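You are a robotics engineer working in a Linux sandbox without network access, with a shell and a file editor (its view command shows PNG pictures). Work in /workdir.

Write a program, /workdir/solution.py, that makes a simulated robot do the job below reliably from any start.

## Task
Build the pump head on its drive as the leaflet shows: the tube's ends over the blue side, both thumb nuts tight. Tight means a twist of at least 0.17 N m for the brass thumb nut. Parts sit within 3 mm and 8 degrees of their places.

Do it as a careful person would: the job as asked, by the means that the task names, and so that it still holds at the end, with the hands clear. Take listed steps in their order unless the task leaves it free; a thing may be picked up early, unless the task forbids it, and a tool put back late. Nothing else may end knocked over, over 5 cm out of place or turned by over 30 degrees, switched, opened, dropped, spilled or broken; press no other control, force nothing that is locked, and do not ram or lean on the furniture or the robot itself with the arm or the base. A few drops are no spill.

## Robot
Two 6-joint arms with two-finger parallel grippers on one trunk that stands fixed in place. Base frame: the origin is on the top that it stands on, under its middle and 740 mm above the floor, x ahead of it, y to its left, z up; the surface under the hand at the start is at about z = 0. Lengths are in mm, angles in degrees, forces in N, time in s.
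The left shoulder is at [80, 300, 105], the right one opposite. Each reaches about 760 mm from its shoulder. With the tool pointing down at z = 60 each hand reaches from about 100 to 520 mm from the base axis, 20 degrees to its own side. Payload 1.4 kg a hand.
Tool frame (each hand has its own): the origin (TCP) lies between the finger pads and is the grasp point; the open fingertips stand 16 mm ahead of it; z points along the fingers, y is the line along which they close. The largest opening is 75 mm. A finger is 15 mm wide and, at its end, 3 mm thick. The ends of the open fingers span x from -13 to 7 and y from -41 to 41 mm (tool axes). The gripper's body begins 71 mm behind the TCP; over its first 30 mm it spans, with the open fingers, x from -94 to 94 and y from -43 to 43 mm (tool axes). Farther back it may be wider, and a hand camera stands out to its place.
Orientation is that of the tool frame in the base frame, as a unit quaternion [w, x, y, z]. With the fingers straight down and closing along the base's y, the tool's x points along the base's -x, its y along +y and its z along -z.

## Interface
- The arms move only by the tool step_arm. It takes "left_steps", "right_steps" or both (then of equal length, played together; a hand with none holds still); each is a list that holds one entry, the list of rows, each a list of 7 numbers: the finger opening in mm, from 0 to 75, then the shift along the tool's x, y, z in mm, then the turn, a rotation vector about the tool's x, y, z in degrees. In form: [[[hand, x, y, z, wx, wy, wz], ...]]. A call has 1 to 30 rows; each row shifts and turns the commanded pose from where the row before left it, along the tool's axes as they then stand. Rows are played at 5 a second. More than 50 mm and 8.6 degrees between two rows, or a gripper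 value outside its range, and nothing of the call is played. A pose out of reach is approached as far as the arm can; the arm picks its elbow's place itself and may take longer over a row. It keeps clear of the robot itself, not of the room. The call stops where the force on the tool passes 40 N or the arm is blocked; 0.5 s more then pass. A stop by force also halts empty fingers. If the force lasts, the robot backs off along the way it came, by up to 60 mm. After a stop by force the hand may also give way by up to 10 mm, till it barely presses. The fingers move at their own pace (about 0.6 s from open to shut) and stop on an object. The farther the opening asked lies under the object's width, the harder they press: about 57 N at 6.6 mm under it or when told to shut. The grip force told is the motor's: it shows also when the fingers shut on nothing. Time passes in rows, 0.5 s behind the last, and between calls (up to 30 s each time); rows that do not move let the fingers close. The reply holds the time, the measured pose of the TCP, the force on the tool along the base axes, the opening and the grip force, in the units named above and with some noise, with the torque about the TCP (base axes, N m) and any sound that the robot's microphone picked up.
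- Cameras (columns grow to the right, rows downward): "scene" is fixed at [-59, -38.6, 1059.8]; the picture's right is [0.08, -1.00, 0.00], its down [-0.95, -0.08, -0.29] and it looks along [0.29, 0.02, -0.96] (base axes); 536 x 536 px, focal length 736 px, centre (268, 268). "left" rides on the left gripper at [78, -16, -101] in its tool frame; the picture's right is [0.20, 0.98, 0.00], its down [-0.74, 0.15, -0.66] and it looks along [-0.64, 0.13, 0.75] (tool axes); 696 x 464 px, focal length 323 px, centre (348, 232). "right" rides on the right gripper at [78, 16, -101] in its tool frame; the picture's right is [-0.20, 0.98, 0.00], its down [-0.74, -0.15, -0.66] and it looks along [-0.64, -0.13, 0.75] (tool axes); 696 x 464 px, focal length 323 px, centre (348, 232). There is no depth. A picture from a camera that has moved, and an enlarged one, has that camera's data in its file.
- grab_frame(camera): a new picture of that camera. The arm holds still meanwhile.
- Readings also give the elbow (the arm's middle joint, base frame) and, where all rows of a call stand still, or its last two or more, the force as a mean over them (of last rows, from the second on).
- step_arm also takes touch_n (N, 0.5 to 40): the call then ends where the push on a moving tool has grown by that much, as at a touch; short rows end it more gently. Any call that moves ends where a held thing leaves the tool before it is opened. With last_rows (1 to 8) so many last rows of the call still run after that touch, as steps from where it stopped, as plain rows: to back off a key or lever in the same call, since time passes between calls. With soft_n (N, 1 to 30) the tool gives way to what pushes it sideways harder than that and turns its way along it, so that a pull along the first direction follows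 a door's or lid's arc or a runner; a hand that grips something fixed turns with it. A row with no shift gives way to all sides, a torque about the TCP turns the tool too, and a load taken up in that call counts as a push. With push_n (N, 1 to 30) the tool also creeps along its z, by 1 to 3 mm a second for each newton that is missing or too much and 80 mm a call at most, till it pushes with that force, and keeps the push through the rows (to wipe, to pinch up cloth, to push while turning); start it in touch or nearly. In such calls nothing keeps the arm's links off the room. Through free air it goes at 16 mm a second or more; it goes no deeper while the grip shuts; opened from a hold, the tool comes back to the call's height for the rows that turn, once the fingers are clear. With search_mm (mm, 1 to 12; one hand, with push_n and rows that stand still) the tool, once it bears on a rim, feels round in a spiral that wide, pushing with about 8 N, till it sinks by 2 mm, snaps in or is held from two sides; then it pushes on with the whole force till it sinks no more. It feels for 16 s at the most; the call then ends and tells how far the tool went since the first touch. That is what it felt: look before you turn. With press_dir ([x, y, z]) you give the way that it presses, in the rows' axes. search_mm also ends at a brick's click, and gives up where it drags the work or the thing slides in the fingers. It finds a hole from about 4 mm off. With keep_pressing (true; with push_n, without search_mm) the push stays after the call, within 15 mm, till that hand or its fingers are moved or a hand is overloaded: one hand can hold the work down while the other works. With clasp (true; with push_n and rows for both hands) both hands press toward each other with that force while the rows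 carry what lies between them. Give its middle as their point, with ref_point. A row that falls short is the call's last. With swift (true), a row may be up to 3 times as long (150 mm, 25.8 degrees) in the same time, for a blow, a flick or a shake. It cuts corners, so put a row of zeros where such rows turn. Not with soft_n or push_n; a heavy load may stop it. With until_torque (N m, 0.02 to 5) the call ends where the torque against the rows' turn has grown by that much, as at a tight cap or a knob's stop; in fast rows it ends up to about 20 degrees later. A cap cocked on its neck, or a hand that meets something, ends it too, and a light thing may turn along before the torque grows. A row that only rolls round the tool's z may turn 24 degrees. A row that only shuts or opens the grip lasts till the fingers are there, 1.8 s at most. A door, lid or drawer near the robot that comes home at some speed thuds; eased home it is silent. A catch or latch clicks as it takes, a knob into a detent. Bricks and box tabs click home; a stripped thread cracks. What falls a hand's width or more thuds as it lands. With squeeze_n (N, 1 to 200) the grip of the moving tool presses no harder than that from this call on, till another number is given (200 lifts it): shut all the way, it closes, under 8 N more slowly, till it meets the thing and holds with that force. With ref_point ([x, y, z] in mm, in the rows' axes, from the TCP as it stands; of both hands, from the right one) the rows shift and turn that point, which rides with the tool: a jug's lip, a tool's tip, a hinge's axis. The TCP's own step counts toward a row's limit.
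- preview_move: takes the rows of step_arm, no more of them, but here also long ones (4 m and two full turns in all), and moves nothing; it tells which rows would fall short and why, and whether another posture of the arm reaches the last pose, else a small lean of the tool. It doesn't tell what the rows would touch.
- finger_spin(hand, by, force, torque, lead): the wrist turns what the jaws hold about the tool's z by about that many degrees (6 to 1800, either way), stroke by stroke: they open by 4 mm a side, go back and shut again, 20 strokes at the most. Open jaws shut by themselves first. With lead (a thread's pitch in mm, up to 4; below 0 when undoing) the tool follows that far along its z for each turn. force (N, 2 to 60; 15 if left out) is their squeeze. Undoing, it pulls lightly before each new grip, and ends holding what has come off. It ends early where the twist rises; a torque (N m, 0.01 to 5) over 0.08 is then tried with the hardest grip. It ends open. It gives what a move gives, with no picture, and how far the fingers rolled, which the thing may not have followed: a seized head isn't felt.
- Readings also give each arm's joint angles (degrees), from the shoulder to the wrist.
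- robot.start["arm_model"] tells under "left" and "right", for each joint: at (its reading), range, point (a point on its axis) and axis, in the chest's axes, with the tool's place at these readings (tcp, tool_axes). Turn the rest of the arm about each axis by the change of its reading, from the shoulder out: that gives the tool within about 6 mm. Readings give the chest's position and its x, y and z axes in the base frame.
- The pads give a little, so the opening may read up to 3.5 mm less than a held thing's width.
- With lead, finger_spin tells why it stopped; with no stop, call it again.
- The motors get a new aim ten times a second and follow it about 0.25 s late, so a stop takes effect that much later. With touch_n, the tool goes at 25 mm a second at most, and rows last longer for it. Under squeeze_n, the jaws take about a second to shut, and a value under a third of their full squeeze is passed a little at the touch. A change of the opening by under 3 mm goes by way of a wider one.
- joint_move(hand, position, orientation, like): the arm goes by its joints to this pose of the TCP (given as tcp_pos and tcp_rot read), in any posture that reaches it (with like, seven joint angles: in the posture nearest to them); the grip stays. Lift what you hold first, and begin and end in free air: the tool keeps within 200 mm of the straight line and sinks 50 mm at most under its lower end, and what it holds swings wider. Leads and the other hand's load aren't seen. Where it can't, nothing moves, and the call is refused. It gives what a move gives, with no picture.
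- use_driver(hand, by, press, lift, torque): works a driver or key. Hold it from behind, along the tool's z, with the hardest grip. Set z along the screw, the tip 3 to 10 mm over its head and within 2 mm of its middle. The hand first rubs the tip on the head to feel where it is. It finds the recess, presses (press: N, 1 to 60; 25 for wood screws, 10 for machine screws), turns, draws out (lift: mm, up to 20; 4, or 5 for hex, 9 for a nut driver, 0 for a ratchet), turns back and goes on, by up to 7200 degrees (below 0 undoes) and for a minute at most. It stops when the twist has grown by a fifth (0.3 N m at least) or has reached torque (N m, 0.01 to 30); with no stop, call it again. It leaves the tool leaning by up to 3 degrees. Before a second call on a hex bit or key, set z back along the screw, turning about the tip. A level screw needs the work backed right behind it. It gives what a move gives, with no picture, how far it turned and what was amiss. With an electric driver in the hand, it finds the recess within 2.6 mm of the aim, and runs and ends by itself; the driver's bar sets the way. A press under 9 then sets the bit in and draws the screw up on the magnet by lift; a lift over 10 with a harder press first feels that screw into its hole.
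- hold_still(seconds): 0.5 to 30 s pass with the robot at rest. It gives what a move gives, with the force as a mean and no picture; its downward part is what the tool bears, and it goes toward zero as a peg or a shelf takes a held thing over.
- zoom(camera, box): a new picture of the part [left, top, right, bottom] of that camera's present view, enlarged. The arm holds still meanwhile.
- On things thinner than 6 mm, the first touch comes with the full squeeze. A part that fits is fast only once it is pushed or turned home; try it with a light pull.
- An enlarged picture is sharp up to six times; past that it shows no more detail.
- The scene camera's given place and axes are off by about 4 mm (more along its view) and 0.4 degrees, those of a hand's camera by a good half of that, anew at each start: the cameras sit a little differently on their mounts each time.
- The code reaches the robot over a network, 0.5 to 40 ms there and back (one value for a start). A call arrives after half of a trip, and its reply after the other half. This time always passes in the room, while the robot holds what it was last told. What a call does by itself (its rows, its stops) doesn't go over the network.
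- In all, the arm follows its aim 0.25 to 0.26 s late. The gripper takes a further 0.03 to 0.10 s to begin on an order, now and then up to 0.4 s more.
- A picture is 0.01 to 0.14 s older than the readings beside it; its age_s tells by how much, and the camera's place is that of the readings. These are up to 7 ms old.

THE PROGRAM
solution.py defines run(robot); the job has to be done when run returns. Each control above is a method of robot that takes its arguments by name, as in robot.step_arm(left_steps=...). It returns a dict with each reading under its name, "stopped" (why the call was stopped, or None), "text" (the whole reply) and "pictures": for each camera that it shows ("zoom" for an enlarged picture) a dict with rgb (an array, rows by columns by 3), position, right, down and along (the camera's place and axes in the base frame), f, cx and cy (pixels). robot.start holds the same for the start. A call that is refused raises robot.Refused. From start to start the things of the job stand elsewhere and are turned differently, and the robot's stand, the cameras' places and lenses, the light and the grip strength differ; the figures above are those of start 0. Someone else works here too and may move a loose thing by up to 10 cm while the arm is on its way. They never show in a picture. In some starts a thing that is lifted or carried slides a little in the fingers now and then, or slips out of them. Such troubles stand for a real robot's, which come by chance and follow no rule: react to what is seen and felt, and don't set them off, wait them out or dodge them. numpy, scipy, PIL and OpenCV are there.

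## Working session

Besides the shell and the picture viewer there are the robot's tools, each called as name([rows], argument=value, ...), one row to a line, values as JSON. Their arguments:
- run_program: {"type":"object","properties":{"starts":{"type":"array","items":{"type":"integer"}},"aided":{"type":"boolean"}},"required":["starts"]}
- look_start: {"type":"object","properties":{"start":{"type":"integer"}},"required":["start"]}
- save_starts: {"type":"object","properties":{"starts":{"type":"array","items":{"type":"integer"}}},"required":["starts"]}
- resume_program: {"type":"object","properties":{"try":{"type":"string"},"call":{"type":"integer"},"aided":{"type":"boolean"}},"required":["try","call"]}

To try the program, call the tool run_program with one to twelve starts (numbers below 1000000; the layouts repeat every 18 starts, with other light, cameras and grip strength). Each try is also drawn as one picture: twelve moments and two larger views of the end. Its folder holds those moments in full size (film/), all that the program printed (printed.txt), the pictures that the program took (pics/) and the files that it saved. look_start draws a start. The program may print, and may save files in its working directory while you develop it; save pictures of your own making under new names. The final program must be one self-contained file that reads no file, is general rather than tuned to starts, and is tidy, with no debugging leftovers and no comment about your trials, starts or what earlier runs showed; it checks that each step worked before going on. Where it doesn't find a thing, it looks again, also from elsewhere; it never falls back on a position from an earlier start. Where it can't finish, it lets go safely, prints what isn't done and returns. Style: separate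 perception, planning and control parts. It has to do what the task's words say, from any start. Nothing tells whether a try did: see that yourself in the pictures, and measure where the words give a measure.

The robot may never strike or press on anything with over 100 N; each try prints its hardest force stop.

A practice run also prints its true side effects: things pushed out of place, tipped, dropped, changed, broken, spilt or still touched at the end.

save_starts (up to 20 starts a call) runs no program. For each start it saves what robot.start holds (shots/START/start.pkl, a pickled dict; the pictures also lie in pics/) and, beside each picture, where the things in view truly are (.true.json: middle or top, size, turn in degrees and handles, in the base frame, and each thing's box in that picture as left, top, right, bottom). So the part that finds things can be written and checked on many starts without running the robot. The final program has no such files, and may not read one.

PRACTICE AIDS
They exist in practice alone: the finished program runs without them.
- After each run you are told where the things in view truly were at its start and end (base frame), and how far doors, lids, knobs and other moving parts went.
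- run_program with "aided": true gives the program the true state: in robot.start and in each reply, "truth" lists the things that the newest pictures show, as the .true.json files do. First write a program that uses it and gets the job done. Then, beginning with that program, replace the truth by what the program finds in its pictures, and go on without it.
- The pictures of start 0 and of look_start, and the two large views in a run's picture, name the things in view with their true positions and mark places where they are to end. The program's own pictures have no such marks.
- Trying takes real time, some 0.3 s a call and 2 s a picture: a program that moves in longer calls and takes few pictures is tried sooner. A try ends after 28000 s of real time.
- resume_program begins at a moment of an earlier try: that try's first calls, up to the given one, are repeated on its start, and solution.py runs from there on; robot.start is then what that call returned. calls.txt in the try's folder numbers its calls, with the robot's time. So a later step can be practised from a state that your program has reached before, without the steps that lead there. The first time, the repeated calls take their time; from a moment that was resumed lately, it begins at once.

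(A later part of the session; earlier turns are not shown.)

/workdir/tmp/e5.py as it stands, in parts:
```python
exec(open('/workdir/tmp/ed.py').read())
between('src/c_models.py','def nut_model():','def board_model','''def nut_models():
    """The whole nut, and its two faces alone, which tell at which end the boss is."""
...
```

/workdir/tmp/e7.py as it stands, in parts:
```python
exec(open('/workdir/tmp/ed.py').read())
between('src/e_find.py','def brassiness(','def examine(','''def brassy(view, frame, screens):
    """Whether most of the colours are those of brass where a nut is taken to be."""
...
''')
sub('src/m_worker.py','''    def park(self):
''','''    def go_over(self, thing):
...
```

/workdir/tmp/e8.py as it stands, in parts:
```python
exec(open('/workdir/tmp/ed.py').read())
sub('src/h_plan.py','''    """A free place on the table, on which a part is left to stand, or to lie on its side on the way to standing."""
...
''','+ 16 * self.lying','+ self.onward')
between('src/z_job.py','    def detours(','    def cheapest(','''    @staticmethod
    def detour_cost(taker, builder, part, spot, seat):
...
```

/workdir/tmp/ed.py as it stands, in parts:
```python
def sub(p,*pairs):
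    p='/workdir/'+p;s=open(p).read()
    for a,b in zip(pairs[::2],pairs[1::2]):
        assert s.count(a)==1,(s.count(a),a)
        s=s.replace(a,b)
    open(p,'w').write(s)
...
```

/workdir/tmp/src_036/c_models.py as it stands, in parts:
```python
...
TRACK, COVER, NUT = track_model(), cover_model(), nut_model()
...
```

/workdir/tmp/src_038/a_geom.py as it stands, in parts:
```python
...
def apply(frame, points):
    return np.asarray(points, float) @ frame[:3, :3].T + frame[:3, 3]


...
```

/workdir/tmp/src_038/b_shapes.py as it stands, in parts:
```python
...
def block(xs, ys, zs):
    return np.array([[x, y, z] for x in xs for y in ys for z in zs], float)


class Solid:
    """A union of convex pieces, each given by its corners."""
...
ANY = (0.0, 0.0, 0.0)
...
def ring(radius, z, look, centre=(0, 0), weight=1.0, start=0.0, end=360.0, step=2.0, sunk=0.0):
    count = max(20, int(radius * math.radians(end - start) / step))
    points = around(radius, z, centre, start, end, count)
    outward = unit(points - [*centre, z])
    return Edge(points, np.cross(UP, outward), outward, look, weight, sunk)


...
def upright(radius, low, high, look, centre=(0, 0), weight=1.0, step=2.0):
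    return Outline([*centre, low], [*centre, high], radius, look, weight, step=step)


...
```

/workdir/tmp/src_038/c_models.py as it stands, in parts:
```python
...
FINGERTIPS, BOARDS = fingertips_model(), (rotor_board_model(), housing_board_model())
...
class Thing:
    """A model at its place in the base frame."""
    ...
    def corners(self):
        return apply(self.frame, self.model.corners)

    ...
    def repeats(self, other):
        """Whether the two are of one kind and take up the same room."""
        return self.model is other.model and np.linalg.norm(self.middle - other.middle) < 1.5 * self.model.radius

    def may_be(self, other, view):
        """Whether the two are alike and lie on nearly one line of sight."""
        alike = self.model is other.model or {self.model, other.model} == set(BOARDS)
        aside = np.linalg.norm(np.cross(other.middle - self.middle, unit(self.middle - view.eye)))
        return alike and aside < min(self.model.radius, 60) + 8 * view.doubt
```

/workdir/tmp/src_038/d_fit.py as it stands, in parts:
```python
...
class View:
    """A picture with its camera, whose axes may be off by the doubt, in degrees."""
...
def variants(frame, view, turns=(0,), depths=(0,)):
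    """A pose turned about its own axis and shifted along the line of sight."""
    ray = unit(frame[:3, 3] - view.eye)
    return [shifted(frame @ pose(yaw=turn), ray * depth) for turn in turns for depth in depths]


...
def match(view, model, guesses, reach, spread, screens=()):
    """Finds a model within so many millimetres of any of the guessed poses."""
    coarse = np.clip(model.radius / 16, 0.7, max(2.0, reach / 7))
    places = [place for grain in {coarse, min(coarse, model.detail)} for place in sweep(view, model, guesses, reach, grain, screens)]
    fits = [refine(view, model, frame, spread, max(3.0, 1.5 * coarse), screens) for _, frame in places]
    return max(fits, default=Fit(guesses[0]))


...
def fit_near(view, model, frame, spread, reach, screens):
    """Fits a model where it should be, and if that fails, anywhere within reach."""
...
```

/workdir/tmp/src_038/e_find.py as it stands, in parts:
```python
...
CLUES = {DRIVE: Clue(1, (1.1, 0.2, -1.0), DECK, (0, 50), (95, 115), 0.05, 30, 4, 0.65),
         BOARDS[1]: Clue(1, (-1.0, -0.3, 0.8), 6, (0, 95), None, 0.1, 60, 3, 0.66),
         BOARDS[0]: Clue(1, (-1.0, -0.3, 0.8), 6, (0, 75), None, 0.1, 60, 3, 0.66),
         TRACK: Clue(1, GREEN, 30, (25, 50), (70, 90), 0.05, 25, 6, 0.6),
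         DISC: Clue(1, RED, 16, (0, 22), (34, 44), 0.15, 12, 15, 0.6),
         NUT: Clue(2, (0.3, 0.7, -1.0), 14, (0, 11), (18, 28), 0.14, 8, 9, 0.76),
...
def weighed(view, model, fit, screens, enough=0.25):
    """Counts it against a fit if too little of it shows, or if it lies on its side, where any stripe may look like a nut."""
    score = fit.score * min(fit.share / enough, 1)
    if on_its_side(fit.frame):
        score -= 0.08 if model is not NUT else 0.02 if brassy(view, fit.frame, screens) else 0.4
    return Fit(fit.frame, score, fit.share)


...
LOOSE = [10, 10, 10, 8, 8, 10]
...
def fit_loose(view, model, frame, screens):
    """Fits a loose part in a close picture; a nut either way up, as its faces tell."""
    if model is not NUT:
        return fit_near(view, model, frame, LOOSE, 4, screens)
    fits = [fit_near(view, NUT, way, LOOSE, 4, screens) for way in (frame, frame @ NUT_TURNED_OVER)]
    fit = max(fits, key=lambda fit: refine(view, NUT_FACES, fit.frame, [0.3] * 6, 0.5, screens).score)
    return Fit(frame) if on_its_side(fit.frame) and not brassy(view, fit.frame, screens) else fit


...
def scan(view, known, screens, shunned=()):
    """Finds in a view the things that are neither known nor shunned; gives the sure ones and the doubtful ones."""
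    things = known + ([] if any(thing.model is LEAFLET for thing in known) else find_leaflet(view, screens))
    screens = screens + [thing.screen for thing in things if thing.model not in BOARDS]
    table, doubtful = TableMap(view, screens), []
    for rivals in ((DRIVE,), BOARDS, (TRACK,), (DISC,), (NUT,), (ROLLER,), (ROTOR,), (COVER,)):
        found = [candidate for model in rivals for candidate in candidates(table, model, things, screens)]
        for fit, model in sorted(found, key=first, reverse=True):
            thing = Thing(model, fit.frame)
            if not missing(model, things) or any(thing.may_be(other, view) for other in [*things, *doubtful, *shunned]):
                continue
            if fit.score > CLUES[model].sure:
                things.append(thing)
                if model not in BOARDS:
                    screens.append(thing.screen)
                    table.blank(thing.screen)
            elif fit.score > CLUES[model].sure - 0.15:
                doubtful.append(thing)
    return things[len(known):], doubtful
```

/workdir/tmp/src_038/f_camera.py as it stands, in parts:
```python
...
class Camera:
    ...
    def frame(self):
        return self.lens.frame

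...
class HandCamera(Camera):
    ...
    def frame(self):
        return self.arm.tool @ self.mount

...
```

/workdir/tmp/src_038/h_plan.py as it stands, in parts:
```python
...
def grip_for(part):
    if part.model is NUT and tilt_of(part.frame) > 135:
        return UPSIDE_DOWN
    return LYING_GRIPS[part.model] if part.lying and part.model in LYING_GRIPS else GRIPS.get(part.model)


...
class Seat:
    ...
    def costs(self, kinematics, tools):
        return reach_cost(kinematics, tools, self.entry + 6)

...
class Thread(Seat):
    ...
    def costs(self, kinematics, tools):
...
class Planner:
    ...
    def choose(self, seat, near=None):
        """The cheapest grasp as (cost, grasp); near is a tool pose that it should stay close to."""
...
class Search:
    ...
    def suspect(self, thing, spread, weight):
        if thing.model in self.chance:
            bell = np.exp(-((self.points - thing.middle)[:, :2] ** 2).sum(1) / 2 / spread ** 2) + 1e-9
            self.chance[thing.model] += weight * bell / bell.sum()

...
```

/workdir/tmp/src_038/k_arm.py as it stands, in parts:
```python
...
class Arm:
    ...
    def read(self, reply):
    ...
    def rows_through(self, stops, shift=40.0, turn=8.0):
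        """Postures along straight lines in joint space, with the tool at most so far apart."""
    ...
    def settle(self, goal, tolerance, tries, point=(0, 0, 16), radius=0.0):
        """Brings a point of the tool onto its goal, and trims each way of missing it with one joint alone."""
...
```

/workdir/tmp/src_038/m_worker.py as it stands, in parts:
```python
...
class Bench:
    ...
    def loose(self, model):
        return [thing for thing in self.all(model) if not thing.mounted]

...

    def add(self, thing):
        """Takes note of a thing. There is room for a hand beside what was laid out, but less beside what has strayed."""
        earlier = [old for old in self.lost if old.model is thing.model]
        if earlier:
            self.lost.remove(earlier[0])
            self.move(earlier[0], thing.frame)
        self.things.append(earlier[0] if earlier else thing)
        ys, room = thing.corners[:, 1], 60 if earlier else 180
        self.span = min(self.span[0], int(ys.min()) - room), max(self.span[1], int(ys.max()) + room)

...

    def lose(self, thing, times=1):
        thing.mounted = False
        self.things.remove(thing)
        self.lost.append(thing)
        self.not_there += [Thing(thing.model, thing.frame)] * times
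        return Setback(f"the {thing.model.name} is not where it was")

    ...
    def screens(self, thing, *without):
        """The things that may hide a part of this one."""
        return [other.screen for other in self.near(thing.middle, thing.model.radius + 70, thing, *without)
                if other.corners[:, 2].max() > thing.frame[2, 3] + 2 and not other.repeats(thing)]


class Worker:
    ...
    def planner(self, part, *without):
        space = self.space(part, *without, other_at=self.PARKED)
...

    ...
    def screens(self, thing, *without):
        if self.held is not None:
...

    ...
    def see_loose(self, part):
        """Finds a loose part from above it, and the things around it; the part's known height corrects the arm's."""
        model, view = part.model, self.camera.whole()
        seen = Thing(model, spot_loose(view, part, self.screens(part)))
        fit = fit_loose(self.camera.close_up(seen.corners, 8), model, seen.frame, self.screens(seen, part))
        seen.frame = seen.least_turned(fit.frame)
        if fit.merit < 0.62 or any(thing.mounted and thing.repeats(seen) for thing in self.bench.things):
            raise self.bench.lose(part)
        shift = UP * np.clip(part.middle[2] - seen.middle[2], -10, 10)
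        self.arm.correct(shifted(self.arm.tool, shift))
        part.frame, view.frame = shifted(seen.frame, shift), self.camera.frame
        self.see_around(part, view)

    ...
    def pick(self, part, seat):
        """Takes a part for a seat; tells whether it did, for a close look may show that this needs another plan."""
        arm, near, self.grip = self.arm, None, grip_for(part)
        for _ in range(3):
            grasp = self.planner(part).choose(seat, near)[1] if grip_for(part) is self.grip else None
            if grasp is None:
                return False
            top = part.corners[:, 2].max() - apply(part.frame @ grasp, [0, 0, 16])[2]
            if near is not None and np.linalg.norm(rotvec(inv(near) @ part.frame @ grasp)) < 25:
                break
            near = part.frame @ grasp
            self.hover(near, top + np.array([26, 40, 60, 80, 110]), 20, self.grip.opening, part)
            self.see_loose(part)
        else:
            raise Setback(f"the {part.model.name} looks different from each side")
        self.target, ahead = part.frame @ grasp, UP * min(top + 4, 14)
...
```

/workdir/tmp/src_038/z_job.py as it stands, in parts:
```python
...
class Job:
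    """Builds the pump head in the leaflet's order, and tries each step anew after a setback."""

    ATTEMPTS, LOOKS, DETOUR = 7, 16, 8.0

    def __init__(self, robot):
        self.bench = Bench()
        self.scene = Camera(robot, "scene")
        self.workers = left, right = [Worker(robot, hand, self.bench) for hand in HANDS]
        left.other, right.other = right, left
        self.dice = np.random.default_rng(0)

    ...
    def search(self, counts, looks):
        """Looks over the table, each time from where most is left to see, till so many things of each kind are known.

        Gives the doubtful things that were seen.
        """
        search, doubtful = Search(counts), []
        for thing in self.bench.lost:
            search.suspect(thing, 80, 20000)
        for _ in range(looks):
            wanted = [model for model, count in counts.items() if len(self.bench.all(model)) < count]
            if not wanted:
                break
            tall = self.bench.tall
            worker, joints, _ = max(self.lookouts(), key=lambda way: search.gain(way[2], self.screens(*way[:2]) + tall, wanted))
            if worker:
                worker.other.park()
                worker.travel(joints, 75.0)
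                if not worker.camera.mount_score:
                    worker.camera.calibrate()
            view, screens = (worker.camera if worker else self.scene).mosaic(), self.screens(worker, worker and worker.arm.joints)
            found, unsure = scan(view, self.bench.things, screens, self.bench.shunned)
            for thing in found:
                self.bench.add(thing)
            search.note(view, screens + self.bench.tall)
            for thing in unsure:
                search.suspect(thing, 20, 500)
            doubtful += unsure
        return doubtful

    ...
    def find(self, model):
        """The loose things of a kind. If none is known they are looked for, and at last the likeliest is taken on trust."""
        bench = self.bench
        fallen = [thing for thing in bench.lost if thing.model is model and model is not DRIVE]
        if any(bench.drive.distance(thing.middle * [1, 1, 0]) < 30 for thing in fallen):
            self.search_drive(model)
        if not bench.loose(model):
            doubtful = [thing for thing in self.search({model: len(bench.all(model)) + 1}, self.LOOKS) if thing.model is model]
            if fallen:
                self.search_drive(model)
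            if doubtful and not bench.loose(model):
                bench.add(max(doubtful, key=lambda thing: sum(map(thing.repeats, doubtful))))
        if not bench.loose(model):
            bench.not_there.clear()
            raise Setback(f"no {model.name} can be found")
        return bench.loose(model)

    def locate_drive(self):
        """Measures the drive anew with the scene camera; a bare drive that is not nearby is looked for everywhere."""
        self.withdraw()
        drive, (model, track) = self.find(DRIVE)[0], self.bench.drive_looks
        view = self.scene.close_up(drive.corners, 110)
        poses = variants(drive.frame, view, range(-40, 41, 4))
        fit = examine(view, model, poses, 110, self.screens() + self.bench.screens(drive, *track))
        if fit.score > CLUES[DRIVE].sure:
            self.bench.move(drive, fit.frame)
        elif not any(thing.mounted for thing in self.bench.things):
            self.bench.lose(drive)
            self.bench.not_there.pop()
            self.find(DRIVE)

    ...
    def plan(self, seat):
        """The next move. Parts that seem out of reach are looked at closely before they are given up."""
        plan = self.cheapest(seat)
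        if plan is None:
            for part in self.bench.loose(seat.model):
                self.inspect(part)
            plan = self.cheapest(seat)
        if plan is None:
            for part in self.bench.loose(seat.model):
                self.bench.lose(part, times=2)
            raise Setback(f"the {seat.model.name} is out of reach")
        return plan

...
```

View /workdir/tmp/a.png

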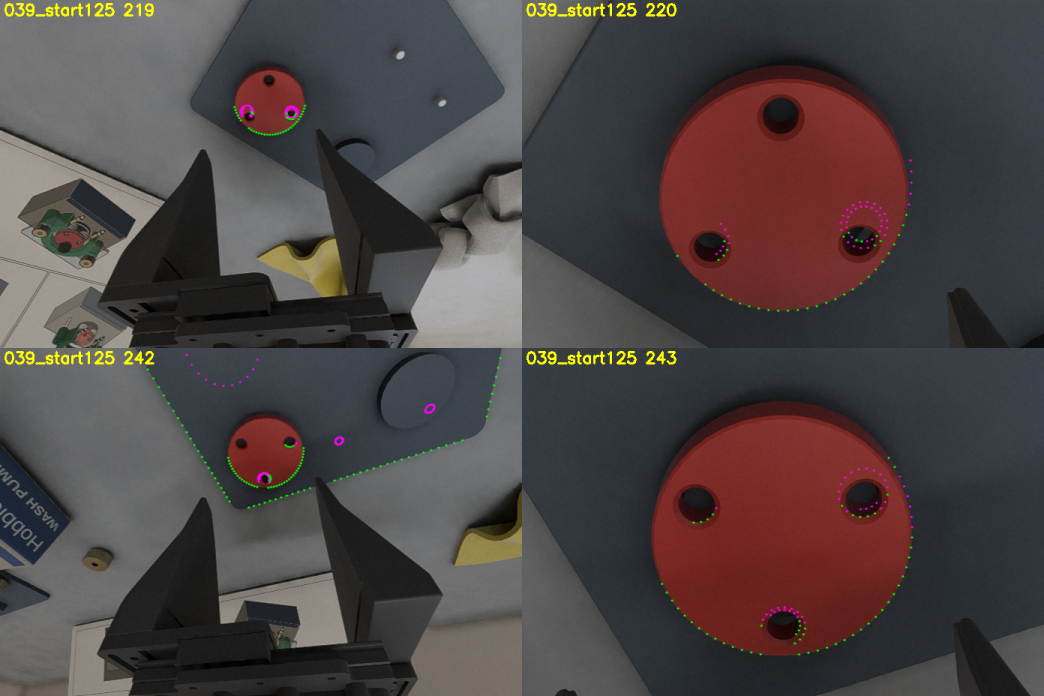

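```bash
cd /workdir; awk '$1>=524 && $1<=537' runs/039_start115/trace.txt | cut -c1-170 | sed 's/   */ /g' | head -60; grep -n "examine nut\|match nut" runs/039_start115/trace.txt | head; python3 tmp/fits.py 039_start115:527,528,531,536 0.75
```

```text
 524 797s choose -> -1.0 94.0 lean 0
 524 797s choose -> 1.0 3.6 lean 0
 524 797s choose -> -1.0 91.1 lean 0
 524 797s choose -> 1.0 2.4 lean 0
 524 797s choose -> -1.0 91.1 lean 0
 524 797s choose -> 1.0 2.6 lean 0
 525 797s choose -> -1.0 92.1 lean 0
 525 797s choose -> -1.0 12.4 lean 30
 525 797s choose -> -1.0 91.1 lean 0
 525 797s choose -> -1.0 11.9 lean 30
 525 797s choose -> -1.0 91.1 lean 0
 525 797s choose -> -1.0 12.1 lean 30
 525 797s plan -> (left nut[440.8 -5.2 0.1] y15.2 t1.0 seat[54. 0. 97.]) cpu 114
 525 797s l pick (nut[440.8 -5.2 0.1] y15.2 t1.0 seat[54. 0. 97.])
 525 797s choose -> 1.0 94.0 lean 0
 526 822s l travel -> q [ 38. 53. 43. 85. 91. 104.] at [441. -5. 76.]
 527 822s hunt nut s0.92 v0.9 pic527 moved [39.3 21.9 13.9 -2.4 -2.6 -9.4]
 528 822s refine nut s0.36 v0.9 pic528 moved [ 0. 0.7 -1.1 -0.4 0.8 -0.8]
 528 822s refine nut s0.92 v0.9 pic528 moved [ 1. 1.6 -1.2 1.1 1.4 5.3]
 528 822s refine nut s0.92 v0.9 pic528 moved [ 1.1 1.5 -1.2 1.1 1.4 0.8]
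 528 822s refine nut s0.92 v0.9 pic528 moved [ 1.2 1.4 -1.2 1.2 1.3 -3.6]
 528 822s refine nut s0.27 v0.9 pic528 moved [ 0.4 -0.8 1.3 0.8 -1.1 0.3]
 528 822s refine nut s0.55 v0.9 pic528 moved [ 1.4 -1.4 1.4 1.3 -1.3 3.6]
 528 822s refine nut s0.54 v0.9 pic528 moved [ 1.3 -1.5 1.4 1.2 -1.4 -0.9]
 528 822s refine nut s0.55 v0.9 pic528 moved [ 1.1 -1.6 1.4 1.2 -1.4 -5.4]
 528 822s hunt nut s0.56 v0.9 pic528 moved [ 3.2 -4.3 5.1 1.3 -1.4 -0.9]
 528 822s refine nut faces s0.91 v1.0 pic528 moved [ 0. 0. 0. -0. -0. 0.]
 528 822s refine nut faces s0.21 v1.0 pic528 moved [-0. 0. 0. 0. 0. -0.]
 528 822s match housing board s0.77 v0.4 pic527 moved [ 0.4 12.9 1.5 0.2 0.9 -0.3]
 528 822s l see_loose -> nut[467.4 28.0 13.0] y15.7 t1.6
 528 822s choose -> 1.0 63.9 lean 0
 529 826s l slide -> miss [-1.17 -2.32 -1.79] F [-3.3, 2.6, -0.4] T [-0.02, 0.02, 0.01]
 530 828s l settle -> miss [-1.51 1.02 -4.53] rot [ 0.44 0.65 -0.23]
 531 828s refine nut s0.30 v0.7 pic531 moved [-2.5 0.4 0.9 0.7 0.1 -2. ]
 531 828s refine nut s0.22 v0.7 pic531 moved [-0.3 0.9 0. 0.6 -0.1 0.8]
 531 828s refine nut s0.21 v0.7 pic531 moved [-0.7 0.8 -0.5 -1.2 -0.2 -0.1]
 531 828s refine nut s0.19 v0.7 pic531 moved [-0.1 0.5 -0.7 -0.7 1. 0.1]
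 531 828s hunt nut s0.97 v0.7 pic531 moved [-1.4 4.3 -3.9 0.1 -0.3 -0. ]
 532 830s l settle -> miss [0.57 0.22 2. ] rot [-0.12 -0.21 0.29]
 533 831s l slide -> miss [-2.23 0.24 -3.56] F [0.3, -0.5, 2.2] T [-0.02, -0.03, 0.02]
 533 831s l lower -> -3.6
 535 834s l slide -> miss [-1.86 0.78 -7.13] F [-1.9, 1.4, -0.9] T [-0.03, 0.01, 0.04]
 536 834s refine nut s0.30 v0.7 pic536 moved [-0.6 0.6 -0.1 -1. 0.1 -0.6]
 536 834s refine nut s0.72 v0.7 pic536 moved [-1.6 1.4 -0.2 0.3 0.2 3.2]
 536 834s refine nut s0.24 v0.7 pic536 moved [-0.5 0.7 0. -0.4 -0.2 5.5]
 536 834s refine nut s0.29 v0.7 pic536 moved [-0.2 1. -0.3 -1.5 0.5 2.9]
 536 834s hunt nut s0.89 v0.7 pic536 moved [-0.2 3.9 -4. 0.3 0.4 -1.1]
 536 834s l see_held -> hold [-0.71 0.09 16.91] axis [ -0.03 -0.25 -57.3 ] width 23.4
 536 834s l start_nut (seat[54. 0. 97.])
 536 834s l enter (seat[54. 0. 97.])
 537 837s !! stopped step_arm stopped in row 11 (left hand): the held thing left the tool; the commanded pose is now the measured one
 537 837s >> step_arm ['time: 836.9', "left joints allow a turn about the tool's z of: [210.0, -30.0]", 'heard: thud', 'stopped in row 11 (left hand): the held th
 537 837s SETBACK in travel the left arm was stopped on its way: stopped in row 11 (left hand): the held thing left the tool; the commanded pose is now the measur
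 537 837s recover ()
 537 837s l get_clear ()
20:  19    35s       examine nut s0.56 v1.0 [479.5 19.1 9.0] y104.7 t90.2
28:  31    60s       examine nut s0.89 v1.0 [154.2 -107.2 -1.5] y3.3 t3.7
34:  49    68s       examine nut s0.93 v1.0 [440.8 -5.2 0.1] y15.2 t1.0
35:  49    68s       examine nut s0.70 v1.0 [436.4 4.0 9.3] y-60.2 t87.8
905: 548   847s       examine nut s0.83 v1.0 [361.9 254.5 113.7] y9.6 t1.3
906: 548   847s       examine nut s0.84 v1.0 [361.7 254.6 113.9] y-8.2 t1.2
907: 548   847s       examine nut s0.65 v1.0 [351.0 255.4 124.2] y2.5 t85.3
916: 554   874s       examine nut s0.88 v1.0 [364.4 248.9 111.4] y-7.3 t1.0
917: 554   874s       examine nut s0.69 v1.0 [360.1 240.5 115.9] y-7.5 t3.7
918: 554   874s       examine nut s0.87 v0.9 [367.4 253.4 108.8] y10.0 t1.1
```

View /workdir/tmp/a.png

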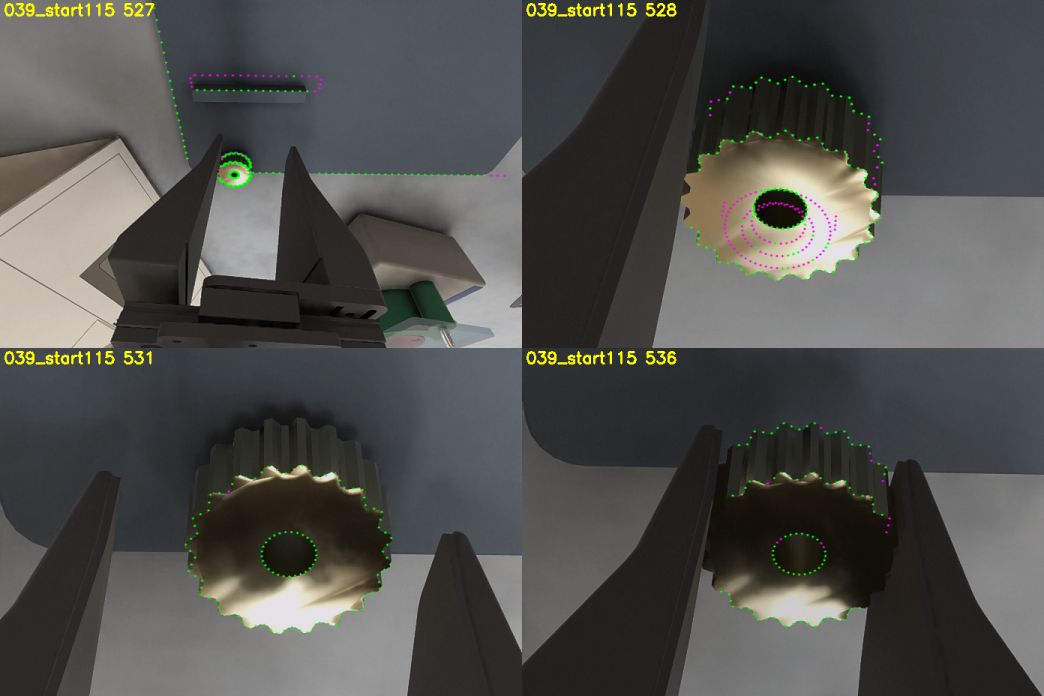

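```bash
cd /workdir; export OMP_NUM_THREADS=1 OPENBLAS_NUM_THREADS=1; grep -n "lose(\|not_there" src/*.py; python3 - <<'E'
exec(open('tmp/ed.py').read())
sub('src/m_worker.py',
'''    def lose(self, thing, times=1):
        thing.mounted = False''','''    def lose(self, thing, false_alarms=0):
        """Strikes a thing off; one that may never have been there counts against its place as so many false alarms."""
        thing.mounted = False''',
'''[Thing(thing.model, thing.frame)] * times''','''[Thing(thing.model, thing.frame)] * false_alarms''',
'''            raise self.bench.lose(part)
        shift =''','''            raise self.bench.lose(part, false_alarms=1)
        shift =''',
'''< 0.5:
            raise self.bench.lose(part)
        arm.settle(''','''< 0.5:
            raise self.bench.lose(part, false_alarms=1)
        arm.settle(''',
'''                if other.corners[:, 2].max() > thing.frame[2, 3] + 2 and not other.repeats(thing)]''',
'''                if other.model not in BOARDS and other.corners[:, 2].max() > thing.frame[2, 3] + 2 and not other.repeats(thing)]''',
'''        arm, near, self.grip = self.arm, None, grip_for(part)
        for _ in range(3):
            grasp = self.planner(part).choose(seat, near)[1] if grip_for(part) is self.grip else None
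            if grasp is None:
                return False
''','''        arm, near, costs, self.grip = self.arm, None, [], grip_for(part)
        for _ in range(3):
            cost, grasp = self.planner(part).choose(seat, near)
            costs.append(cost)
            if grip_for(part) is not self.grip or cost >= costs[0] + 30:
                return False
''')
sub('src/e_find.py',
'''    """Fits a loose part in a close picture; a nut either way up, as its faces tell."""
    if model is not NUT:
        return fit_near(view, model, frame, LOOSE, 4, screens)
''','''    """Fits a loose part in a close picture: much of the clear cover must show, and a nut's faces tell which way up it is."""
    if model is not NUT:
        fit = fit_near(view, model, frame, LOOSE, 4, screens)
        return weighed(view, model, fit, screens, 0.5) if model is COVER else fit
''',
'''    """Finds in a view the things that are neither known nor shunned; gives the sure ones and the doubtful ones."""''',
'''    """Finds in a view the things that are not known yet; gives the sure ones, and the doubtful or shunned ones."""''',
'''for other in [*things, *doubtful, *shunned]):''','''for other in things + doubtful):''',
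'''            if fit.score > CLUES[model].sure:
                things.append(thing)''','''            if fit.score > CLUES[model].sure and not any(thing.may_be(other, view) for other in shunned):
                things.append(thing)''')
sub('src/z_job.py',
'''ATTEMPTS, LOOKS, DETOUR = 7, 16, 8.0''','''ATTEMPTS, LOOKS, DETOUR = 10, 16, 8.0''',
'''            for thing in unsure:
                search.suspect(thing, 20, 500)
''','''            for thing in unsure:
                if sum(thing.may_be(other, view) for other in doubtful + self.bench.shunned) < 2:
                    search.suspect(thing, 20, 500)
''',
'''                bench.add(max(doubtful, key=lambda thing: sum(map(thing.repeats, doubtful))))
        if not bench.loose(model):
            bench.not_there.clear()
''','''                bench.add(max(doubtful, key=lambda one: sum(map(one.repeats, doubtful)) / (1 + sum(map(one.repeats, bench.not_there)))))
        if not bench.loose(model):
''',
'''            self.bench.not_there.pop()
''','',
'''self.bench.lose(part, times=2)''','''self.bench.lose(part, false_alarms=2)''')
E
./mk.sh; grep -n "def pick" -A18 src/m_worker.py; cat exp/trace.py | head -70
```

```text
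src/m_worker.py:9:        self.things, self.lost, self.not_there = [], [], []
src/m_worker.py:36:        return [thing for thing in self.not_there
src/m_worker.py:37:                if sum(other.model is thing.model and other.distance(thing.middle) < 15 for other in self.not_there) > 1]
src/m_worker.py:57:    def lose(self, thing, times=1):
src/m_worker.py:61:        self.not_there += [Thing(thing.model, thing.frame)] * times
src/m_worker.py:218:            raise self.bench.lose(part)
src/m_worker.py:227:                self.bench.lose(thing)
src/m_worker.py:263:            raise self.bench.lose(part)
src/m_worker.py:294:            raise self.bench.lose(part)
src/m_worker.py:340:                self.bench.lose(self.held)
src/z_job.py:88:            bench.not_there.clear()
src/z_job.py:102:            self.bench.lose(drive)
src/z_job.py:103:            self.bench.not_there.pop()
src/z_job.py:165:                self.bench.lose(part, times=2)
273:    def pick(self, part, seat):
274-        """Takes a part for a seat; tells whether it did, for a close look may show that this needs another plan."""
275-        arm, near, costs, self.grip = self.arm, None, [], grip_for(part)
276-        for _ in range(3):
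277-            cost, grasp = self.planner(part).choose(seat, near)
278-            costs.append(cost)
279-            if grip_for(part) is not self.grip or cost >= costs[0] + 30:
280-                return False
281-            top = part.corners[:, 2].max() - apply(part.frame @ grasp, [0, 0, 16])[2]
282-            if near is not None and np.linalg.norm(rotvec(inv(near) @ part.frame @ grasp)) < 25:
283-                break
284-            near = part.frame @ grasp
285-            self.hover(near, top + np.array([26, 40, 60, 80, 110]), 20, self.grip.opening, part)
286-            self.see_loose(part)
287-        else:
288-            raise Setback(f"the {part.model.name} looks different from each side")
289-        self.target, ahead = part.frame @ grasp, UP * min(top + 4, 14)
290-        self.descend(shifted(self.target, UP * (top + 8)))
291-        arm.settle(shifted(self.target, ahead), 1.5, 0)
# tracing wrappers, development only
LOG=[];CALLS=[0];DEPTH=[0];T0=time.process_time();LINES=[];SIM=[0.0];CAP=[1600]
def say(*a): LINES.append(f"{CALLS[0]:4d} {SIM[0]:5.0f}s"+"  "*DEPTH[0]+" "+" ".join(map(str,a)))
def shout(*a): say(*a);print(CALLS[0],*a)
class Spy:
    def __init__(s,r): s.r=r;s.start=r.start;s.Refused=r.Refused
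    def __getattr__(s,n):
        def f(**k):
            try: r=getattr(s.r,n)(**k)
            except s.Refused as e: shout('REFUSED',n,e);raise
            CALLS[0]+=1;SIM[0]=r.get('time',SIM[0])
            if SIM[0]>CAP[0]: raise TimeoutError('cap')
            if r.get('stopped'): say('!! stopped',n,r['stopped'])
            if any(w in r.get('text','') for w in ('sound','heard','short')): say('>>',n,[l for l in r['text'].split('\n') if not l.startswith(('left_','right_','chest'))])
            for p in r.get('pictures',{}).values(): p['call']=CALLS[0]
            return r
        return f
_vi=View.__init__
def _init(s,picture,*a,**k): _vi(s,picture,*a,**k);s.call=picture.get('call',0);s.balance=a[0] if a else 1
View.__init__=_init
def _logfit(v,model,frame,screens,fit,kind):
    say(f"  {kind} {model.name} s{fit.score:.2f} v{fit.share:.1f} pic{v.call} moved",offset_between(frame,fit.frame,UP*model.height/2).round(1))
    LOG.append(dict(call=v.call,model=model.name,track=model is DRIVE_WITH_TRACK,cam=v.frame.copy(),balance=v.balance,guess=frame,frame=fit.frame,score=fit.score,screens=[(s.pieces,f,g) for s,f,g in screens]))
_refine,_match,_examine,_scan,_hunt=refine,match,examine,scan,hunt;INNER=[0]
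def refine(view,model,frame,spread,reach,screens=(),*a,**k):
    fit=_refine(view,model,frame,spread,reach,screens,*a,**k)
    if not INNER[0]: _logfit(view,model,frame,screens,fit,'refine')
    return fit
def match(view,model,guess,reach,spread,screens=(),*a,**k):
    INNER[0]+=1
    try: fit=_match(view,model,guess,reach,spread,screens,*a,**k)
    finally: INNER[0]-=1
    if not INNER[0]: _logfit(view,model,guess[len(guess)//2],screens,fit,'match')
    return fit
def hunt(view,model,guess,reach,spread,screens=(),*a,**k):
    INNER[0]+=1
    try: fit=_hunt(view,model,guess,reach,spread,screens,*a,**k)
    finally: INNER[0]-=1
    if not INNER[0]: _logfit(view,model,guess[len(guess)//2],screens,fit,'hunt')
    return fit
def examine(view,model,*a,**k):
    INNER[0]+=1
    try: fit=_examine(view,model,*a,**k)
    finally: INNER[0]-=1
    if fit.score>0.55: say(f"  examine {model.name} s{fit.score:.2f} v{fit.share:.1f}",desc(fit.frame))
    return fit
def scan(view,*a,**k):
    t=time.process_time();r=_scan(view,*a,**k)
    say('scan from',view.eye.round(),f'cpu {time.process_time()-t:.0f}',show(r))
    cv2.imwrite(f'scan{CALLS[0]}.jpg',np.clip(view.rgb[...,::-1],0,255).astype(np.uint8),[1,93])
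    pickle.dump(dict(f=view.f,centre=view.centre,frame=view.frame,doubt=view.doubt,known=[(t.model.name,t.frame,t.mounted) for t in a[0]],screens=[(s.pieces,f,g) for s,f,g in a[1]]),open(f'scan{CALLS[0]}.pkl','wb'))
    return r
def show(x):
    if isinstance(x,Thing): return x.model.name+desc(x.frame)
    if isinstance(x,np.ndarray) and x.shape==(4,4): return desc(x)
    if isinstance(x,(tuple,list)): return '('+' '.join(map(show,x))+')'
    if isinstance(x,dict): return '('+' '.join(map(show,x))+')'
    if isinstance(x,Spot): return 'spot'+str(x.place)+' lying'*x.lying
    if isinstance(x,Seat): return f'seat{np.round(x.offset)}'
    if isinstance(x,Model): return x.name
    if isinstance(x,Worker): return x.arm.hand
    if isinstance(x,float): return f'{x:.2f}'
    if isinstance(x,np.ndarray) and x.size>12: return f'array{x.shape}'
    return str(x) if isinstance(x,(int,str,np.ndarray,type(None),bool)) else type(x).__name__
def trace(cls,name,after=None,before=True):
    if not hasattr(cls,name): return
    f=getattr(cls,name)
    def g(s,*a,**k):
        who=s.arm.hand[0] if hasattr(s,'arm') else s.hand[0] if hasattr(s,'hand') else ''
        if before: say(who,name,show(a));DEPTH[0]+=1
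```

```bash
cd /workdir; export OMP_NUM_THREADS=1 OPENBLAS_NUM_THREADS=1; (python3 tmp/sim.py -f 0.4 2 5 7 10 17 21 22 23 > tmp/sim_out.txt 2>&1 &) ; awk 'length>130{c++} END{print c" lines over 130"}' solution.py; awk 'length>130{print FILENAME":"FNR": "length}' src/*.py | tr '\n' ' '; python3 -m pyflakes solution.py 2>&1 | head; python3 - <<'E'
import ast,re
s=open('/workdir/solution.py').read();t=ast.parse(s)
names=set()
for n in ast.walk(t):
    if isinstance(n,(ast.FunctionDef,ast.ClassDef)): names.add(n.name)
    if isinstance(n,ast.Name) and isinstance(n.ctx,ast.Store): names.add(n.id)
    if isinstance(n,ast.Attribute) and isinstance(n.ctx,ast.Store): names.add(n.attr)
    if isinstance(n,ast.arg): names.add(n.arg)
print([n for n in names if len(re.findall(r'\b'+n+r'\b',s))<2])
E
cat src/a_geom.py src/f_camera.py
```

```text
8 lines over 130
src/c_models.py:78: 131 src/d_fit.py:48: 133 src/d_fit.py:178: 131 src/d_fit.py:233: 133 src/g_space.py:48: 133 src/k_arm.py:62: 135 src/m_worker.py:230: 132 src/z_job.py:87: 136 
python3.13: No module named pyflakes
['__lt__']
import copy
import functools
import itertools
import math

import cv2
import numpy as np
from scipy.spatial import ConvexHull, KDTree
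from scipy.spatial.transform import Rotation

HANDS = ("left", "right")
UP = np.array([0.0, 0.0, 1.0])
NO_BIAS = np.zeros(9)


def unit(v):
    v = np.asarray(v, float)
    return v / np.maximum(np.linalg.norm(v, axis=-1, keepdims=True), 1e-12)


def first(items):
    return items[0]


def wrap(angle, period=360.0):
    return (angle + period / 2) % period - period / 2


def rot(vector_deg):
    return cv2.Rodrigues(np.radians(np.asarray(vector_deg, float)))[0]


def rotvec(matrix):
    return Rotation.from_matrix(matrix[:3, :3]).as_rotvec(degrees=True)


def pose(position=(0, 0, 0), rotation=None, yaw=0.0):
    out = np.eye(4)
    out[:3, :3] = rot([0, 0, yaw]) if rotation is None else rotation
    out[:3, 3] = position
    return out


def inv(frame):
    turn = frame[:3, :3].T
    return pose(-turn @ frame[:3, 3], turn)


def apply(frame, points):
    return np.asarray(points, float) @ frame[:3, :3].T + frame[:3, 3]


def shifted(frame, shift):
    out = np.array(frame)
    out[..., :3, 3] += shift
    return out


def turned(frame, vector_deg, pivot):
    turn = rot(vector_deg)
    return pose(pivot - turn @ pivot, turn) @ frame


def yaw_of(frame):
    return math.degrees(math.atan2(frame[1, 0] - frame[0, 1], frame[0, 0] + frame[1, 1]))


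def tilt_of(frame):
    return math.degrees(math.acos(np.clip(frame[2, 2], -1, 1)))


def on_its_side(frame):
    return 45 < tilt_of(frame) < 135


def tool_down(heading, lean=0.0):
    """Fingers down, the hand camera looking along the heading; a lean swings the fingertips that way."""
    return rot([0, 0, heading]) @ rot([0, 180 - lean, 0])


class Kinematics:
    """Closed-form kinematics of one arm. Its bias is how far the six joints and the base truly stand from the readings."""

    def __init__(self, model, chest):
        keep = [0, 1, 3, 4, 5, 6]
        self.at = np.array(model["at"])[keep]
        self.limits = np.array(model["range"])[keep]
        self.points = np.array(model["point"])[keep] + chest
        self.axes = unit(np.array(model["axis"])[keep])
        self.twists = np.zeros((6, 4, 4))
        self.twists[:, :3, :3] = np.cross(np.eye(3), self.axes[:, None])
        self.twists[:, :3, 3] = np.cross(self.points, self.axes)
        u, _, vt = np.linalg.svd(np.array(model["tool_axes"]).T)
        self.tool = pose(np.array(model["tcp"]) + chest, u @ vt)
        self.side = -np.sign(self.axes[0, 2])
        self.bias = NO_BIAS
        square = np.array([0, 0, 90, 90, 90, 0.0])
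        tool, points, _ = self.chain(square)
        self.base = points[0, :2]
        self.shoulder = points[1] - [*self.base, 0]
        self.upper = points[2, 2] - points[1, 2]
        fore = points[3] - points[2]
        self.fore = math.hypot(fore[0], fore[2])
        self.crank = math.atan2(fore[0], fore[2])
        self.link = points[3, 2] - points[4, 2]
        self.wrist = apply(inv(tool), [points[5, 0], points[5, 1], points[4, 2]])

    def chain(self, joints, bias=None):
        """Tool pose, and a point and direction for each joint's axis, for one posture or a stack of postures."""
        bias = self.bias if bias is None else bias
        turns = np.radians(joints + bias[:6] - self.at)[..., None, None]
        motions = np.eye(4) + np.sin(turns) * self.twists + (1 - np.cos(turns)) * (self.twists @ self.twists)
        frames = shifted(np.stack(list(itertools.accumulate(np.moveaxis(motions, -3, 0), np.matmul)), -3), bias[6:])
        points, axes = (np.einsum("...ij,...j->...i", frames[..., :3, :3], v) for v in (self.points, self.axes))
        return frames[..., -1, :, :] @ self.tool, points + frames[..., :3, 3], axes

    def forward(self, joints):
        return self.chain(joints)[0]

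    def jacobian(self, joints):
        """Shift (mm) and turn (degrees) of the tool for one degree of each joint."""
        tool, points, axes = self.chain(joints)
        return np.vstack([np.radians(np.cross(axes, tool[:3, 3] - points)).T, axes.T])

    def inverse(self, frames):
        """Joint angles for one pose or a stack of poses; not-a-number where it is too far."""
        x, z = frames[..., :3, 0], frames[..., :3, 2]
        wrist = frames[..., :3, :3] @ self.wrist + frames[..., :3, 3] - [*self.base, 0] - self.bias[6:]
        azimuth = np.arctan2(wrist[..., 1], wrist[..., 0])
        c, s = np.cos(azimuth), np.sin(azimuth)
        out, across = np.stack([c, s, 0 * c], -1), np.stack([-s, c, 0 * c], -1)
        pitch = np.arctan2((z * out).sum(-1), z[..., 2]) % (2 * np.pi)
        swing = np.arcsin(np.clip((z * across).sum(-1), -1, 1))
        r = np.hypot(wrist[..., 0], wrist[..., 1]) - self.shoulder[0] - self.link * np.sin(pitch)
        h = wrist[..., 2] - self.shoulder[2] - self.link * np.cos(pitch)
        with np.errstate(invalid="ignore"):
            bend = np.arccos((r * r + h * h - self.upper ** 2 - self.fore ** 2) / (2 * self.upper * self.fore))
        lift = np.arctan2(r, h) - np.arctan2(self.fore * np.sin(bend), self.upper + self.fore * np.cos(bend))
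        elbow = bend - self.crank + np.pi / 2
        normal = out * np.cos(pitch)[..., None] - UP * np.sin(pitch)[..., None]
        roll = np.arctan2((np.cross(normal, x) * z).sum(-1), (normal * x).sum(-1))
        return np.degrees(np.stack([-self.side * azimuth, lift, elbow, pitch - lift - elbow,
                                    np.pi / 2 + self.side * swing, -self.side * roll], -1)) - self.bias[:6]

    def margin(self, joints):
        """Degrees to the nearest joint limit or to a stretched elbow; negative where out of reach."""
        low = np.maximum(self.limits[:, 0], [-150, -90, 24, -90, 0, -180])
        room = np.minimum(joints - low, self.limits[:, 1] - joints).min(-1)
        return np.nan_to_num(room, nan=-90.0)


# ---------------------------------------------------------------- perception: cameras

class Camera:
    """Takes whole or enlarged pictures, with the table's grey balanced to the same grey in each."""

    DOUBT, TILES = 0.5, 3

    def __init__(self, robot, name):
        self.robot, self.name = robot, name
        self.lens = View(robot.start["pictures"][name], doubt=self.DOUBT)
        self.balance = 128.0 / table_colour(self.lens)

    @property
    def frame(self):
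        return self.lens.frame

    def lens_at(self, frame):
        """A view that tells where points would show with the camera at that pose."""
        view = copy.copy(self.lens)
        view.frame = frame
        return view

    def whole(self):
        return View(self.robot.grab_frame(camera=self.name)["pictures"][self.name], self.balance, self.frame, self.DOUBT)

    def enlarged(self, middle, width):
        size = self.lens.size
        half = np.clip(width, size[0] / 6, size[0]) * size / size[0] / 2
        middle = np.clip(middle, half, size - half)
        box = np.clip([*(middle - half), *(middle + half)], 0, [*size, *size]).tolist()
        return View(self.robot.zoom(camera=self.name, box=box)["pictures"]["zoom"], self.balance, self.frame, self.DOUBT)

    def mosaic(self):
        """The whole picture, put together from enlarged ones that are all made equally bright."""
        whole, times = self.whole(), self.TILES
        (w, h), centre = whole.size, whole.centre * times
        rgb = cv2.resize(whole.rgb, None, fx=times, fy=times)
        for corner in np.ndindex(times, times):
            tile = self.enlarged((np.array(corner) + 0.5) * whole.size / times, w / times + 2)
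            scale, (x, y) = whole.f * times / tile.f, corner * whole.size
            warp = np.column_stack([np.eye(2) * scale, centre - 0.5 - (tile.centre - 0.5) * scale - [x, y]])
            sharp = cv2.warpAffine(tile.rgb, warp, (w, h), flags=cv2.INTER_CUBIC, borderMode=cv2.BORDER_REPLICATE)
            rgb[y:y + h, x:x + w] = sharp * np.median((rgb[y:y + h, x:x + w].sum(-1) + 1) / (np.abs(sharp.sum(-1)) + 1))
        return View(dict(rgb=rgb, f=whole.f * times, cx=centre[0], cy=centre[1]), frame=self.frame, doubt=self.DOUBT)

    def close_up(self, points, border):
        """A picture enlarged to hold the points, with so many millimetres around them."""
        pixels = np.clip(self.lens_at(self.frame).project(points), 0, self.lens.size)
        extent = np.ptp(pixels, axis=0) + 2 * border * self.lens.f / np.linalg.norm(points.mean(0) - self.frame[:3, 3])
        return self.enlarged((pixels.min(0) + pixels.max(0)) / 2, (extent / self.lens.size).max() * self.lens.size[0])


class HandCamera(Camera):
    """A camera on a hand. Its mount is measured against the open fingertips."""

    DOUBT, TILES = 2.5, 2

    def __init__(self, robot, arm):
        super().__init__(robot, arm.hand)
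        self.arm = arm
        self.mount = inv(arm.tool) @ self.lens.frame
        self.mount_score = 0.0

    @property
    def frame(self):
        return self.arm.tool @ self.mount

    def calibrate(self):
        tool = self.arm.tool
        view = self.close_up(apply(tool, block((-22, 7), (-44, 44), (-5, 16))), 12)
        fit = match(view, FINGERTIPS, variants(tool, view, depths=range(-9, 10, 3)), 9, [4, 4, 4, 0.2, 0.2, 0.2])
        if fit.score > max(self.mount_score, 0.6):
            self.mount, self.mount_score = inv(fit.frame) @ view.frame, fit.score
        return self.mount_score > 0.85


def table_colour(view):
    """The commonest colour among the lighter parts of the table in a view."""
    pixels = view.project(table_grid((0, 480), (-450, 450), 6.0, 0.0))
    colours = view.sample(pixels[view.contains(pixels, 2)]) + 1
    shades = np.log(colours[colours.sum(1) > 0.55 * np.percentile(colours.sum(1), 80)])
    tints = shades - shades.mean(1, keepdims=True)
    weights = np.ones(len(tints))
    for width in (0.1, 0.05, 0.03, 0.03):
        weights = np.exp(-(((tints - np.average(tints, 0, weights)) / width) ** 2).sum(1) / 2) + 1e-12
    return np.exp(np.average(shades, 0, weights))
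```

```bash
cd /workdir; for x in c_models:78 d_fit:48 d_fit:178 d_fit:233 g_space:48 k_arm:62 m_worker:230 z_job:87; do f=${x%:*}; n=${x#*:}; echo "== $x"; sed -n "$((n-1)),$((n+1))p" src/$f.py; done; grep -n "^# ---" src/*.py; cat tmp/sim_out.txt
```

```text
== c_models:78
    faces = [ring(3.3, 15, ANY, weight=0.4, step=0.7), ring(3.3, 1.1, ANY, weight=0.4, step=0.7, sunk=-1.0),
             ring(4.4, 0, ANY, weight=0.6, step=0.7), ring(6.5, 0, ANY, weight=0.6, step=0.7), upright(7, 0.5, 3.8, ANY, step=0.7)]
    return Model("nut", pieces, knurls + faces, 18.0), Model("nut faces", pieces, faces)
== d_fit:48
        cx, cy = (self.centre - low) / step
        return View(dict(rgb=cv2.resize(rgb, (w, h), interpolation=cv2.INTER_AREA), f=self.f / step, cx=cx, cy=cy), frame=self.frame)

== d_fit:178
            trust = samples.weights * clear / (1 + (3 * miss / span) ** 2) ** 2 / max(noise, span / 6) ** 2 / 4
            step = np.linalg.solve(slope.T @ (slope * trust[:, None]) + stiffness, slope.T @ (trust * offsets) - stiffness @ drift)
        hit = clear * (np.abs(offsets - slope @ step) < 1.5 * noise)
== d_fit:233
    coarse = np.clip(model.radius / 16, 0.7, max(2.0, reach / 7))
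    places = [place for grain in {coarse, min(coarse, model.detail)} for place in sweep(view, model, guesses, reach, grain, screens)]
    fits = [refine(view, model, frame, spread, max(3.0, 1.5 * coarse), screens) for _, frame in places]
== g_space:48
    links = [np.vstack([a + around_joint, b + around_joint]) for a, b in zip(points[1:4], points[2:5])]
    return Solid(links + [apply(tool, block((-98, 94), (-64, 64), (-170, -50))), apply(tool, block((-52, 7), (-58, 58), (-50, 16)))])

== k_arm:62
        postures = np.clip(postures, *(self.as_read.limits + [0.3, -0.3]).T)
        rows = [(joints, opening) for a, b, opening in zip([self.aim, *postures], postures, openings or itertools.repeat(self.opening))
                for joints in self.rows_through([a, b], 48.0, 8.4)]
== m_worker:230
            elif not thing.mounted and thing.model not in (DRIVE, LEAFLET):
                fit = match(view, thing.model, variants(thing.frame, view, (-3, 0, 3)), 20, [6, 6, 3, 2, 2, 3], self.screens(thing))
                if fit.score > 0.65 and fit.share > 0.3:
== z_job:87
            if doubtful and not bench.loose(model):
                bench.add(max(doubtful, key=lambda one: sum(map(one.repeats, doubtful)) / (1 + sum(map(one.repeats, bench.not_there)))))
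        if not bench.loose(model):
src/b_shapes.py:3:# ---------------------------------------------------------------- shapes
src/d_fit.py:3:# ---------------------------------------------------------------- perception: pictures and model fitting
src/e_find.py:3:# ---------------------------------------------------------------- perception: finding things on the table
src/f_camera.py:3:# ---------------------------------------------------------------- perception: cameras
src/g_space.py:3:# ---------------------------------------------------------------- planning: free space and paths
src/h_plan.py:3:# ---------------------------------------------------------------- planning: grasps and seats
src/h_plan.py:251:# ---------------------------------------------------------------- planning: where to look
src/k_arm.py:3:# ---------------------------------------------------------------- control: one arm
src/m_worker.py:3:# ---------------------------------------------------------------- control: an arm with its camera
src/z_job.py:3:# ---------------------------------------------------------------- control: the job
```

```bash
cd /workdir; export OMP_NUM_THREADS=1 OPENBLAS_NUM_THREADS=1; python3 - <<'E'
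exec(open('tmp/ed.py').read())
sub('src/a_geom.py','import copy\n','''"""Builds the pump head on its drive in the leaflet's order: rotor, rollers, disc, track, cover and both thumb nuts.

Perception finds each thing by fitting the edges of its model to the pictures. Planning chooses arms, grasps and free
ways by their costs. Control carries the plans out, measures the outcome of each step and tries again after a setback.
Lengths are in millimetres and angles in degrees; a pose or frame is a 4 x 4 matrix, and a posture six joint angles.
"""
import copy
''','''NO_BIAS = np.zeros(9)


''','''NO_BIAS = np.zeros(9)


# ---------------------------------------------------------------- geometry

''')
sub('src/c_models.py','''ring(6.5, 0, ANY, weight=0.6, step=0.7), upright(7, 0.5, 3.8, ANY, step=0.7)]''','''ring(6.5, 0, ANY, weight=0.6, step=0.7),
             upright(7, 0.5, 3.8, ANY, step=0.7)]''')
sub('src/d_fit.py','''        return View(dict(rgb=cv2.resize(rgb, (w, h), interpolation=cv2.INTER_AREA), f=self.f / step, cx=cx, cy=cy), frame=self.frame)
''','''        rgb = cv2.resize(rgb, (w, h), interpolation=cv2.INTER_AREA)
        return View(dict(rgb=rgb, f=self.f / step, cx=cx, cy=cy), frame=self.frame)
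''','''+ stiffness, slope.T @ (trust * offsets) - stiffness @ drift)''','''+ stiffness,
                                   slope.T @ (trust * offsets) - stiffness @ drift)''',
'''    places = [place for grain in {coarse, min(coarse, model.detail)} for place in''','''    places = [place for grain in {coarse, min(coarse, model.detail)}
              for place in''')
sub('src/g_space.py','''    return Solid(links + [apply(tool, block((-98, 94), (-64, 64), (-170, -50))), apply(tool, block((-52, 7), (-58, 58), (-50, 16)))])
''','''    hand = block((-98, 94), (-64, 64), (-170, -50)), block((-52, 7), (-58, 58), (-50, 16))
    return Solid(links + [apply(tool, piece) for piece in hand])
''')
sub('src/k_arm.py','''        rows = [(joints, opening) for a, b, opening in zip([self.aim, *postures], postures, openings or itertools.repeat(self.opening))
                for joints in self.rows_through([a, b], 48.0, 8.4)]
''','''        legs = zip([self.aim, *postures], postures, openings or itertools.repeat(self.opening))
        rows = [(joints, opening) for a, b, opening in legs for joints in self.rows_through([a, b], 48.0, 8.4)]
''')
sub('src/m_worker.py','''                fit = match(view, thing.model, variants(thing.frame, view, (-3, 0, 3)), 20, [6, 6, 3, 2, 2, 3], self.screens(thing))
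''','''                guesses = variants(thing.frame, view, (-3, 0, 3))
                fit = match(view, thing.model, guesses, 20, [6, 6, 3, 2, 2, 3], self.screens(thing))
''','''    def add(self, thing):
''','''    def likeliest(self, doubtful):
        """Among doubtful things the one that was seen most often, and least often in vain."""
        return max(doubtful, key=lambda thing: sum(map(thing.repeats, doubtful)) / (1 + sum(map(thing.repeats, self.not_there))))

    def add(self, thing):
''')
sub('src/z_job.py','''bench.add(max(doubtful, key=lambda one: sum(map(one.repeats, doubtful)) / (1 + sum(map(one.repeats, bench.not_there)))))''','''bench.add(bench.likeliest(doubtful))''')
E
./mk.sh; awk 'length>130{print FILENAME":"FNR": "length}' src/*.py; sleep 200; cat tmp/sim_out.txt
```

```text
5 ok 1269s cpu 88  MOVED roller [ -4. 122.   8.]; ! the roller is not where it was @pick; SLIP roller [-19. 179.   8.] tilt 0 drive gap 99; SLIP disc [273. 110.  62.] tilt 0 drive gap 4; SLIP cover [ 491. -165.   18.] tilt 0 drive gap 99; SLIP nut [340. -81.  14.] tilt 0 drive gap 77 
7 ok 742s cpu 39  SLIP rotor [312. 183.  74.] tilt 0 drive gap 15; SLIP rotor [307. 209.  74.] tilt 0 drive gap 15; SLIP roller [370. 196.  66.] tilt 0 drive gap 8 [hand-cover leave/release 2]
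10 ok 1087s cpu 68  SLIP rotor [444.  92.  74.] tilt 0 drive gap 15; SLIP track [207. -48.  17.] tilt 0 drive gap 99; SLIP track [214. -35.  17.] tilt 0 drive gap 99; SLIP track [329.  27.  17.] tilt 0 drive gap 49; SLIP cover [ 375. -126.   18.] tilt 0 drive gap 99; SLIP cover [437. -80.  18.] tilt 0 drive gap 79; SLIP nut [412.  11.  66.] tilt 180 drive gap 7; SLIP nut [395.   8.  66.] tilt 0 drive gap 7 [hand-cover pick 2] [hand-drive pick/lift 2] [hand-cover pick/lift 2]
2 ok 1326s cpu 200  SLIP rotor [315. 200.  74.] tilt 0 drive gap 15; SLIP roller [387. 170.  66.] tilt 0 drive gap 8; SLIP roller [384. 173.  66.] tilt 0 drive gap 8; SLIP track [400. 247.  17.] tilt 0 drive gap 55; SLIP track [365. 261.  17.] tilt 0 drive gap 53; SLIP track [412. 241.  17.] tilt 0 drive gap 54; SLIP nut [207.  23.   8.] tilt 180 drive gap 99; SLIP nut [382. 112. 109.] tilt 90 drive gap 12; MOVED nut [190. -25.   8.]; SLIP nut [280. 118.  66.] tilt 0 drive gap 7 [hand-housing board pick 2] [hand-housing board pick/lift 2] [table pick/lift 4]
```

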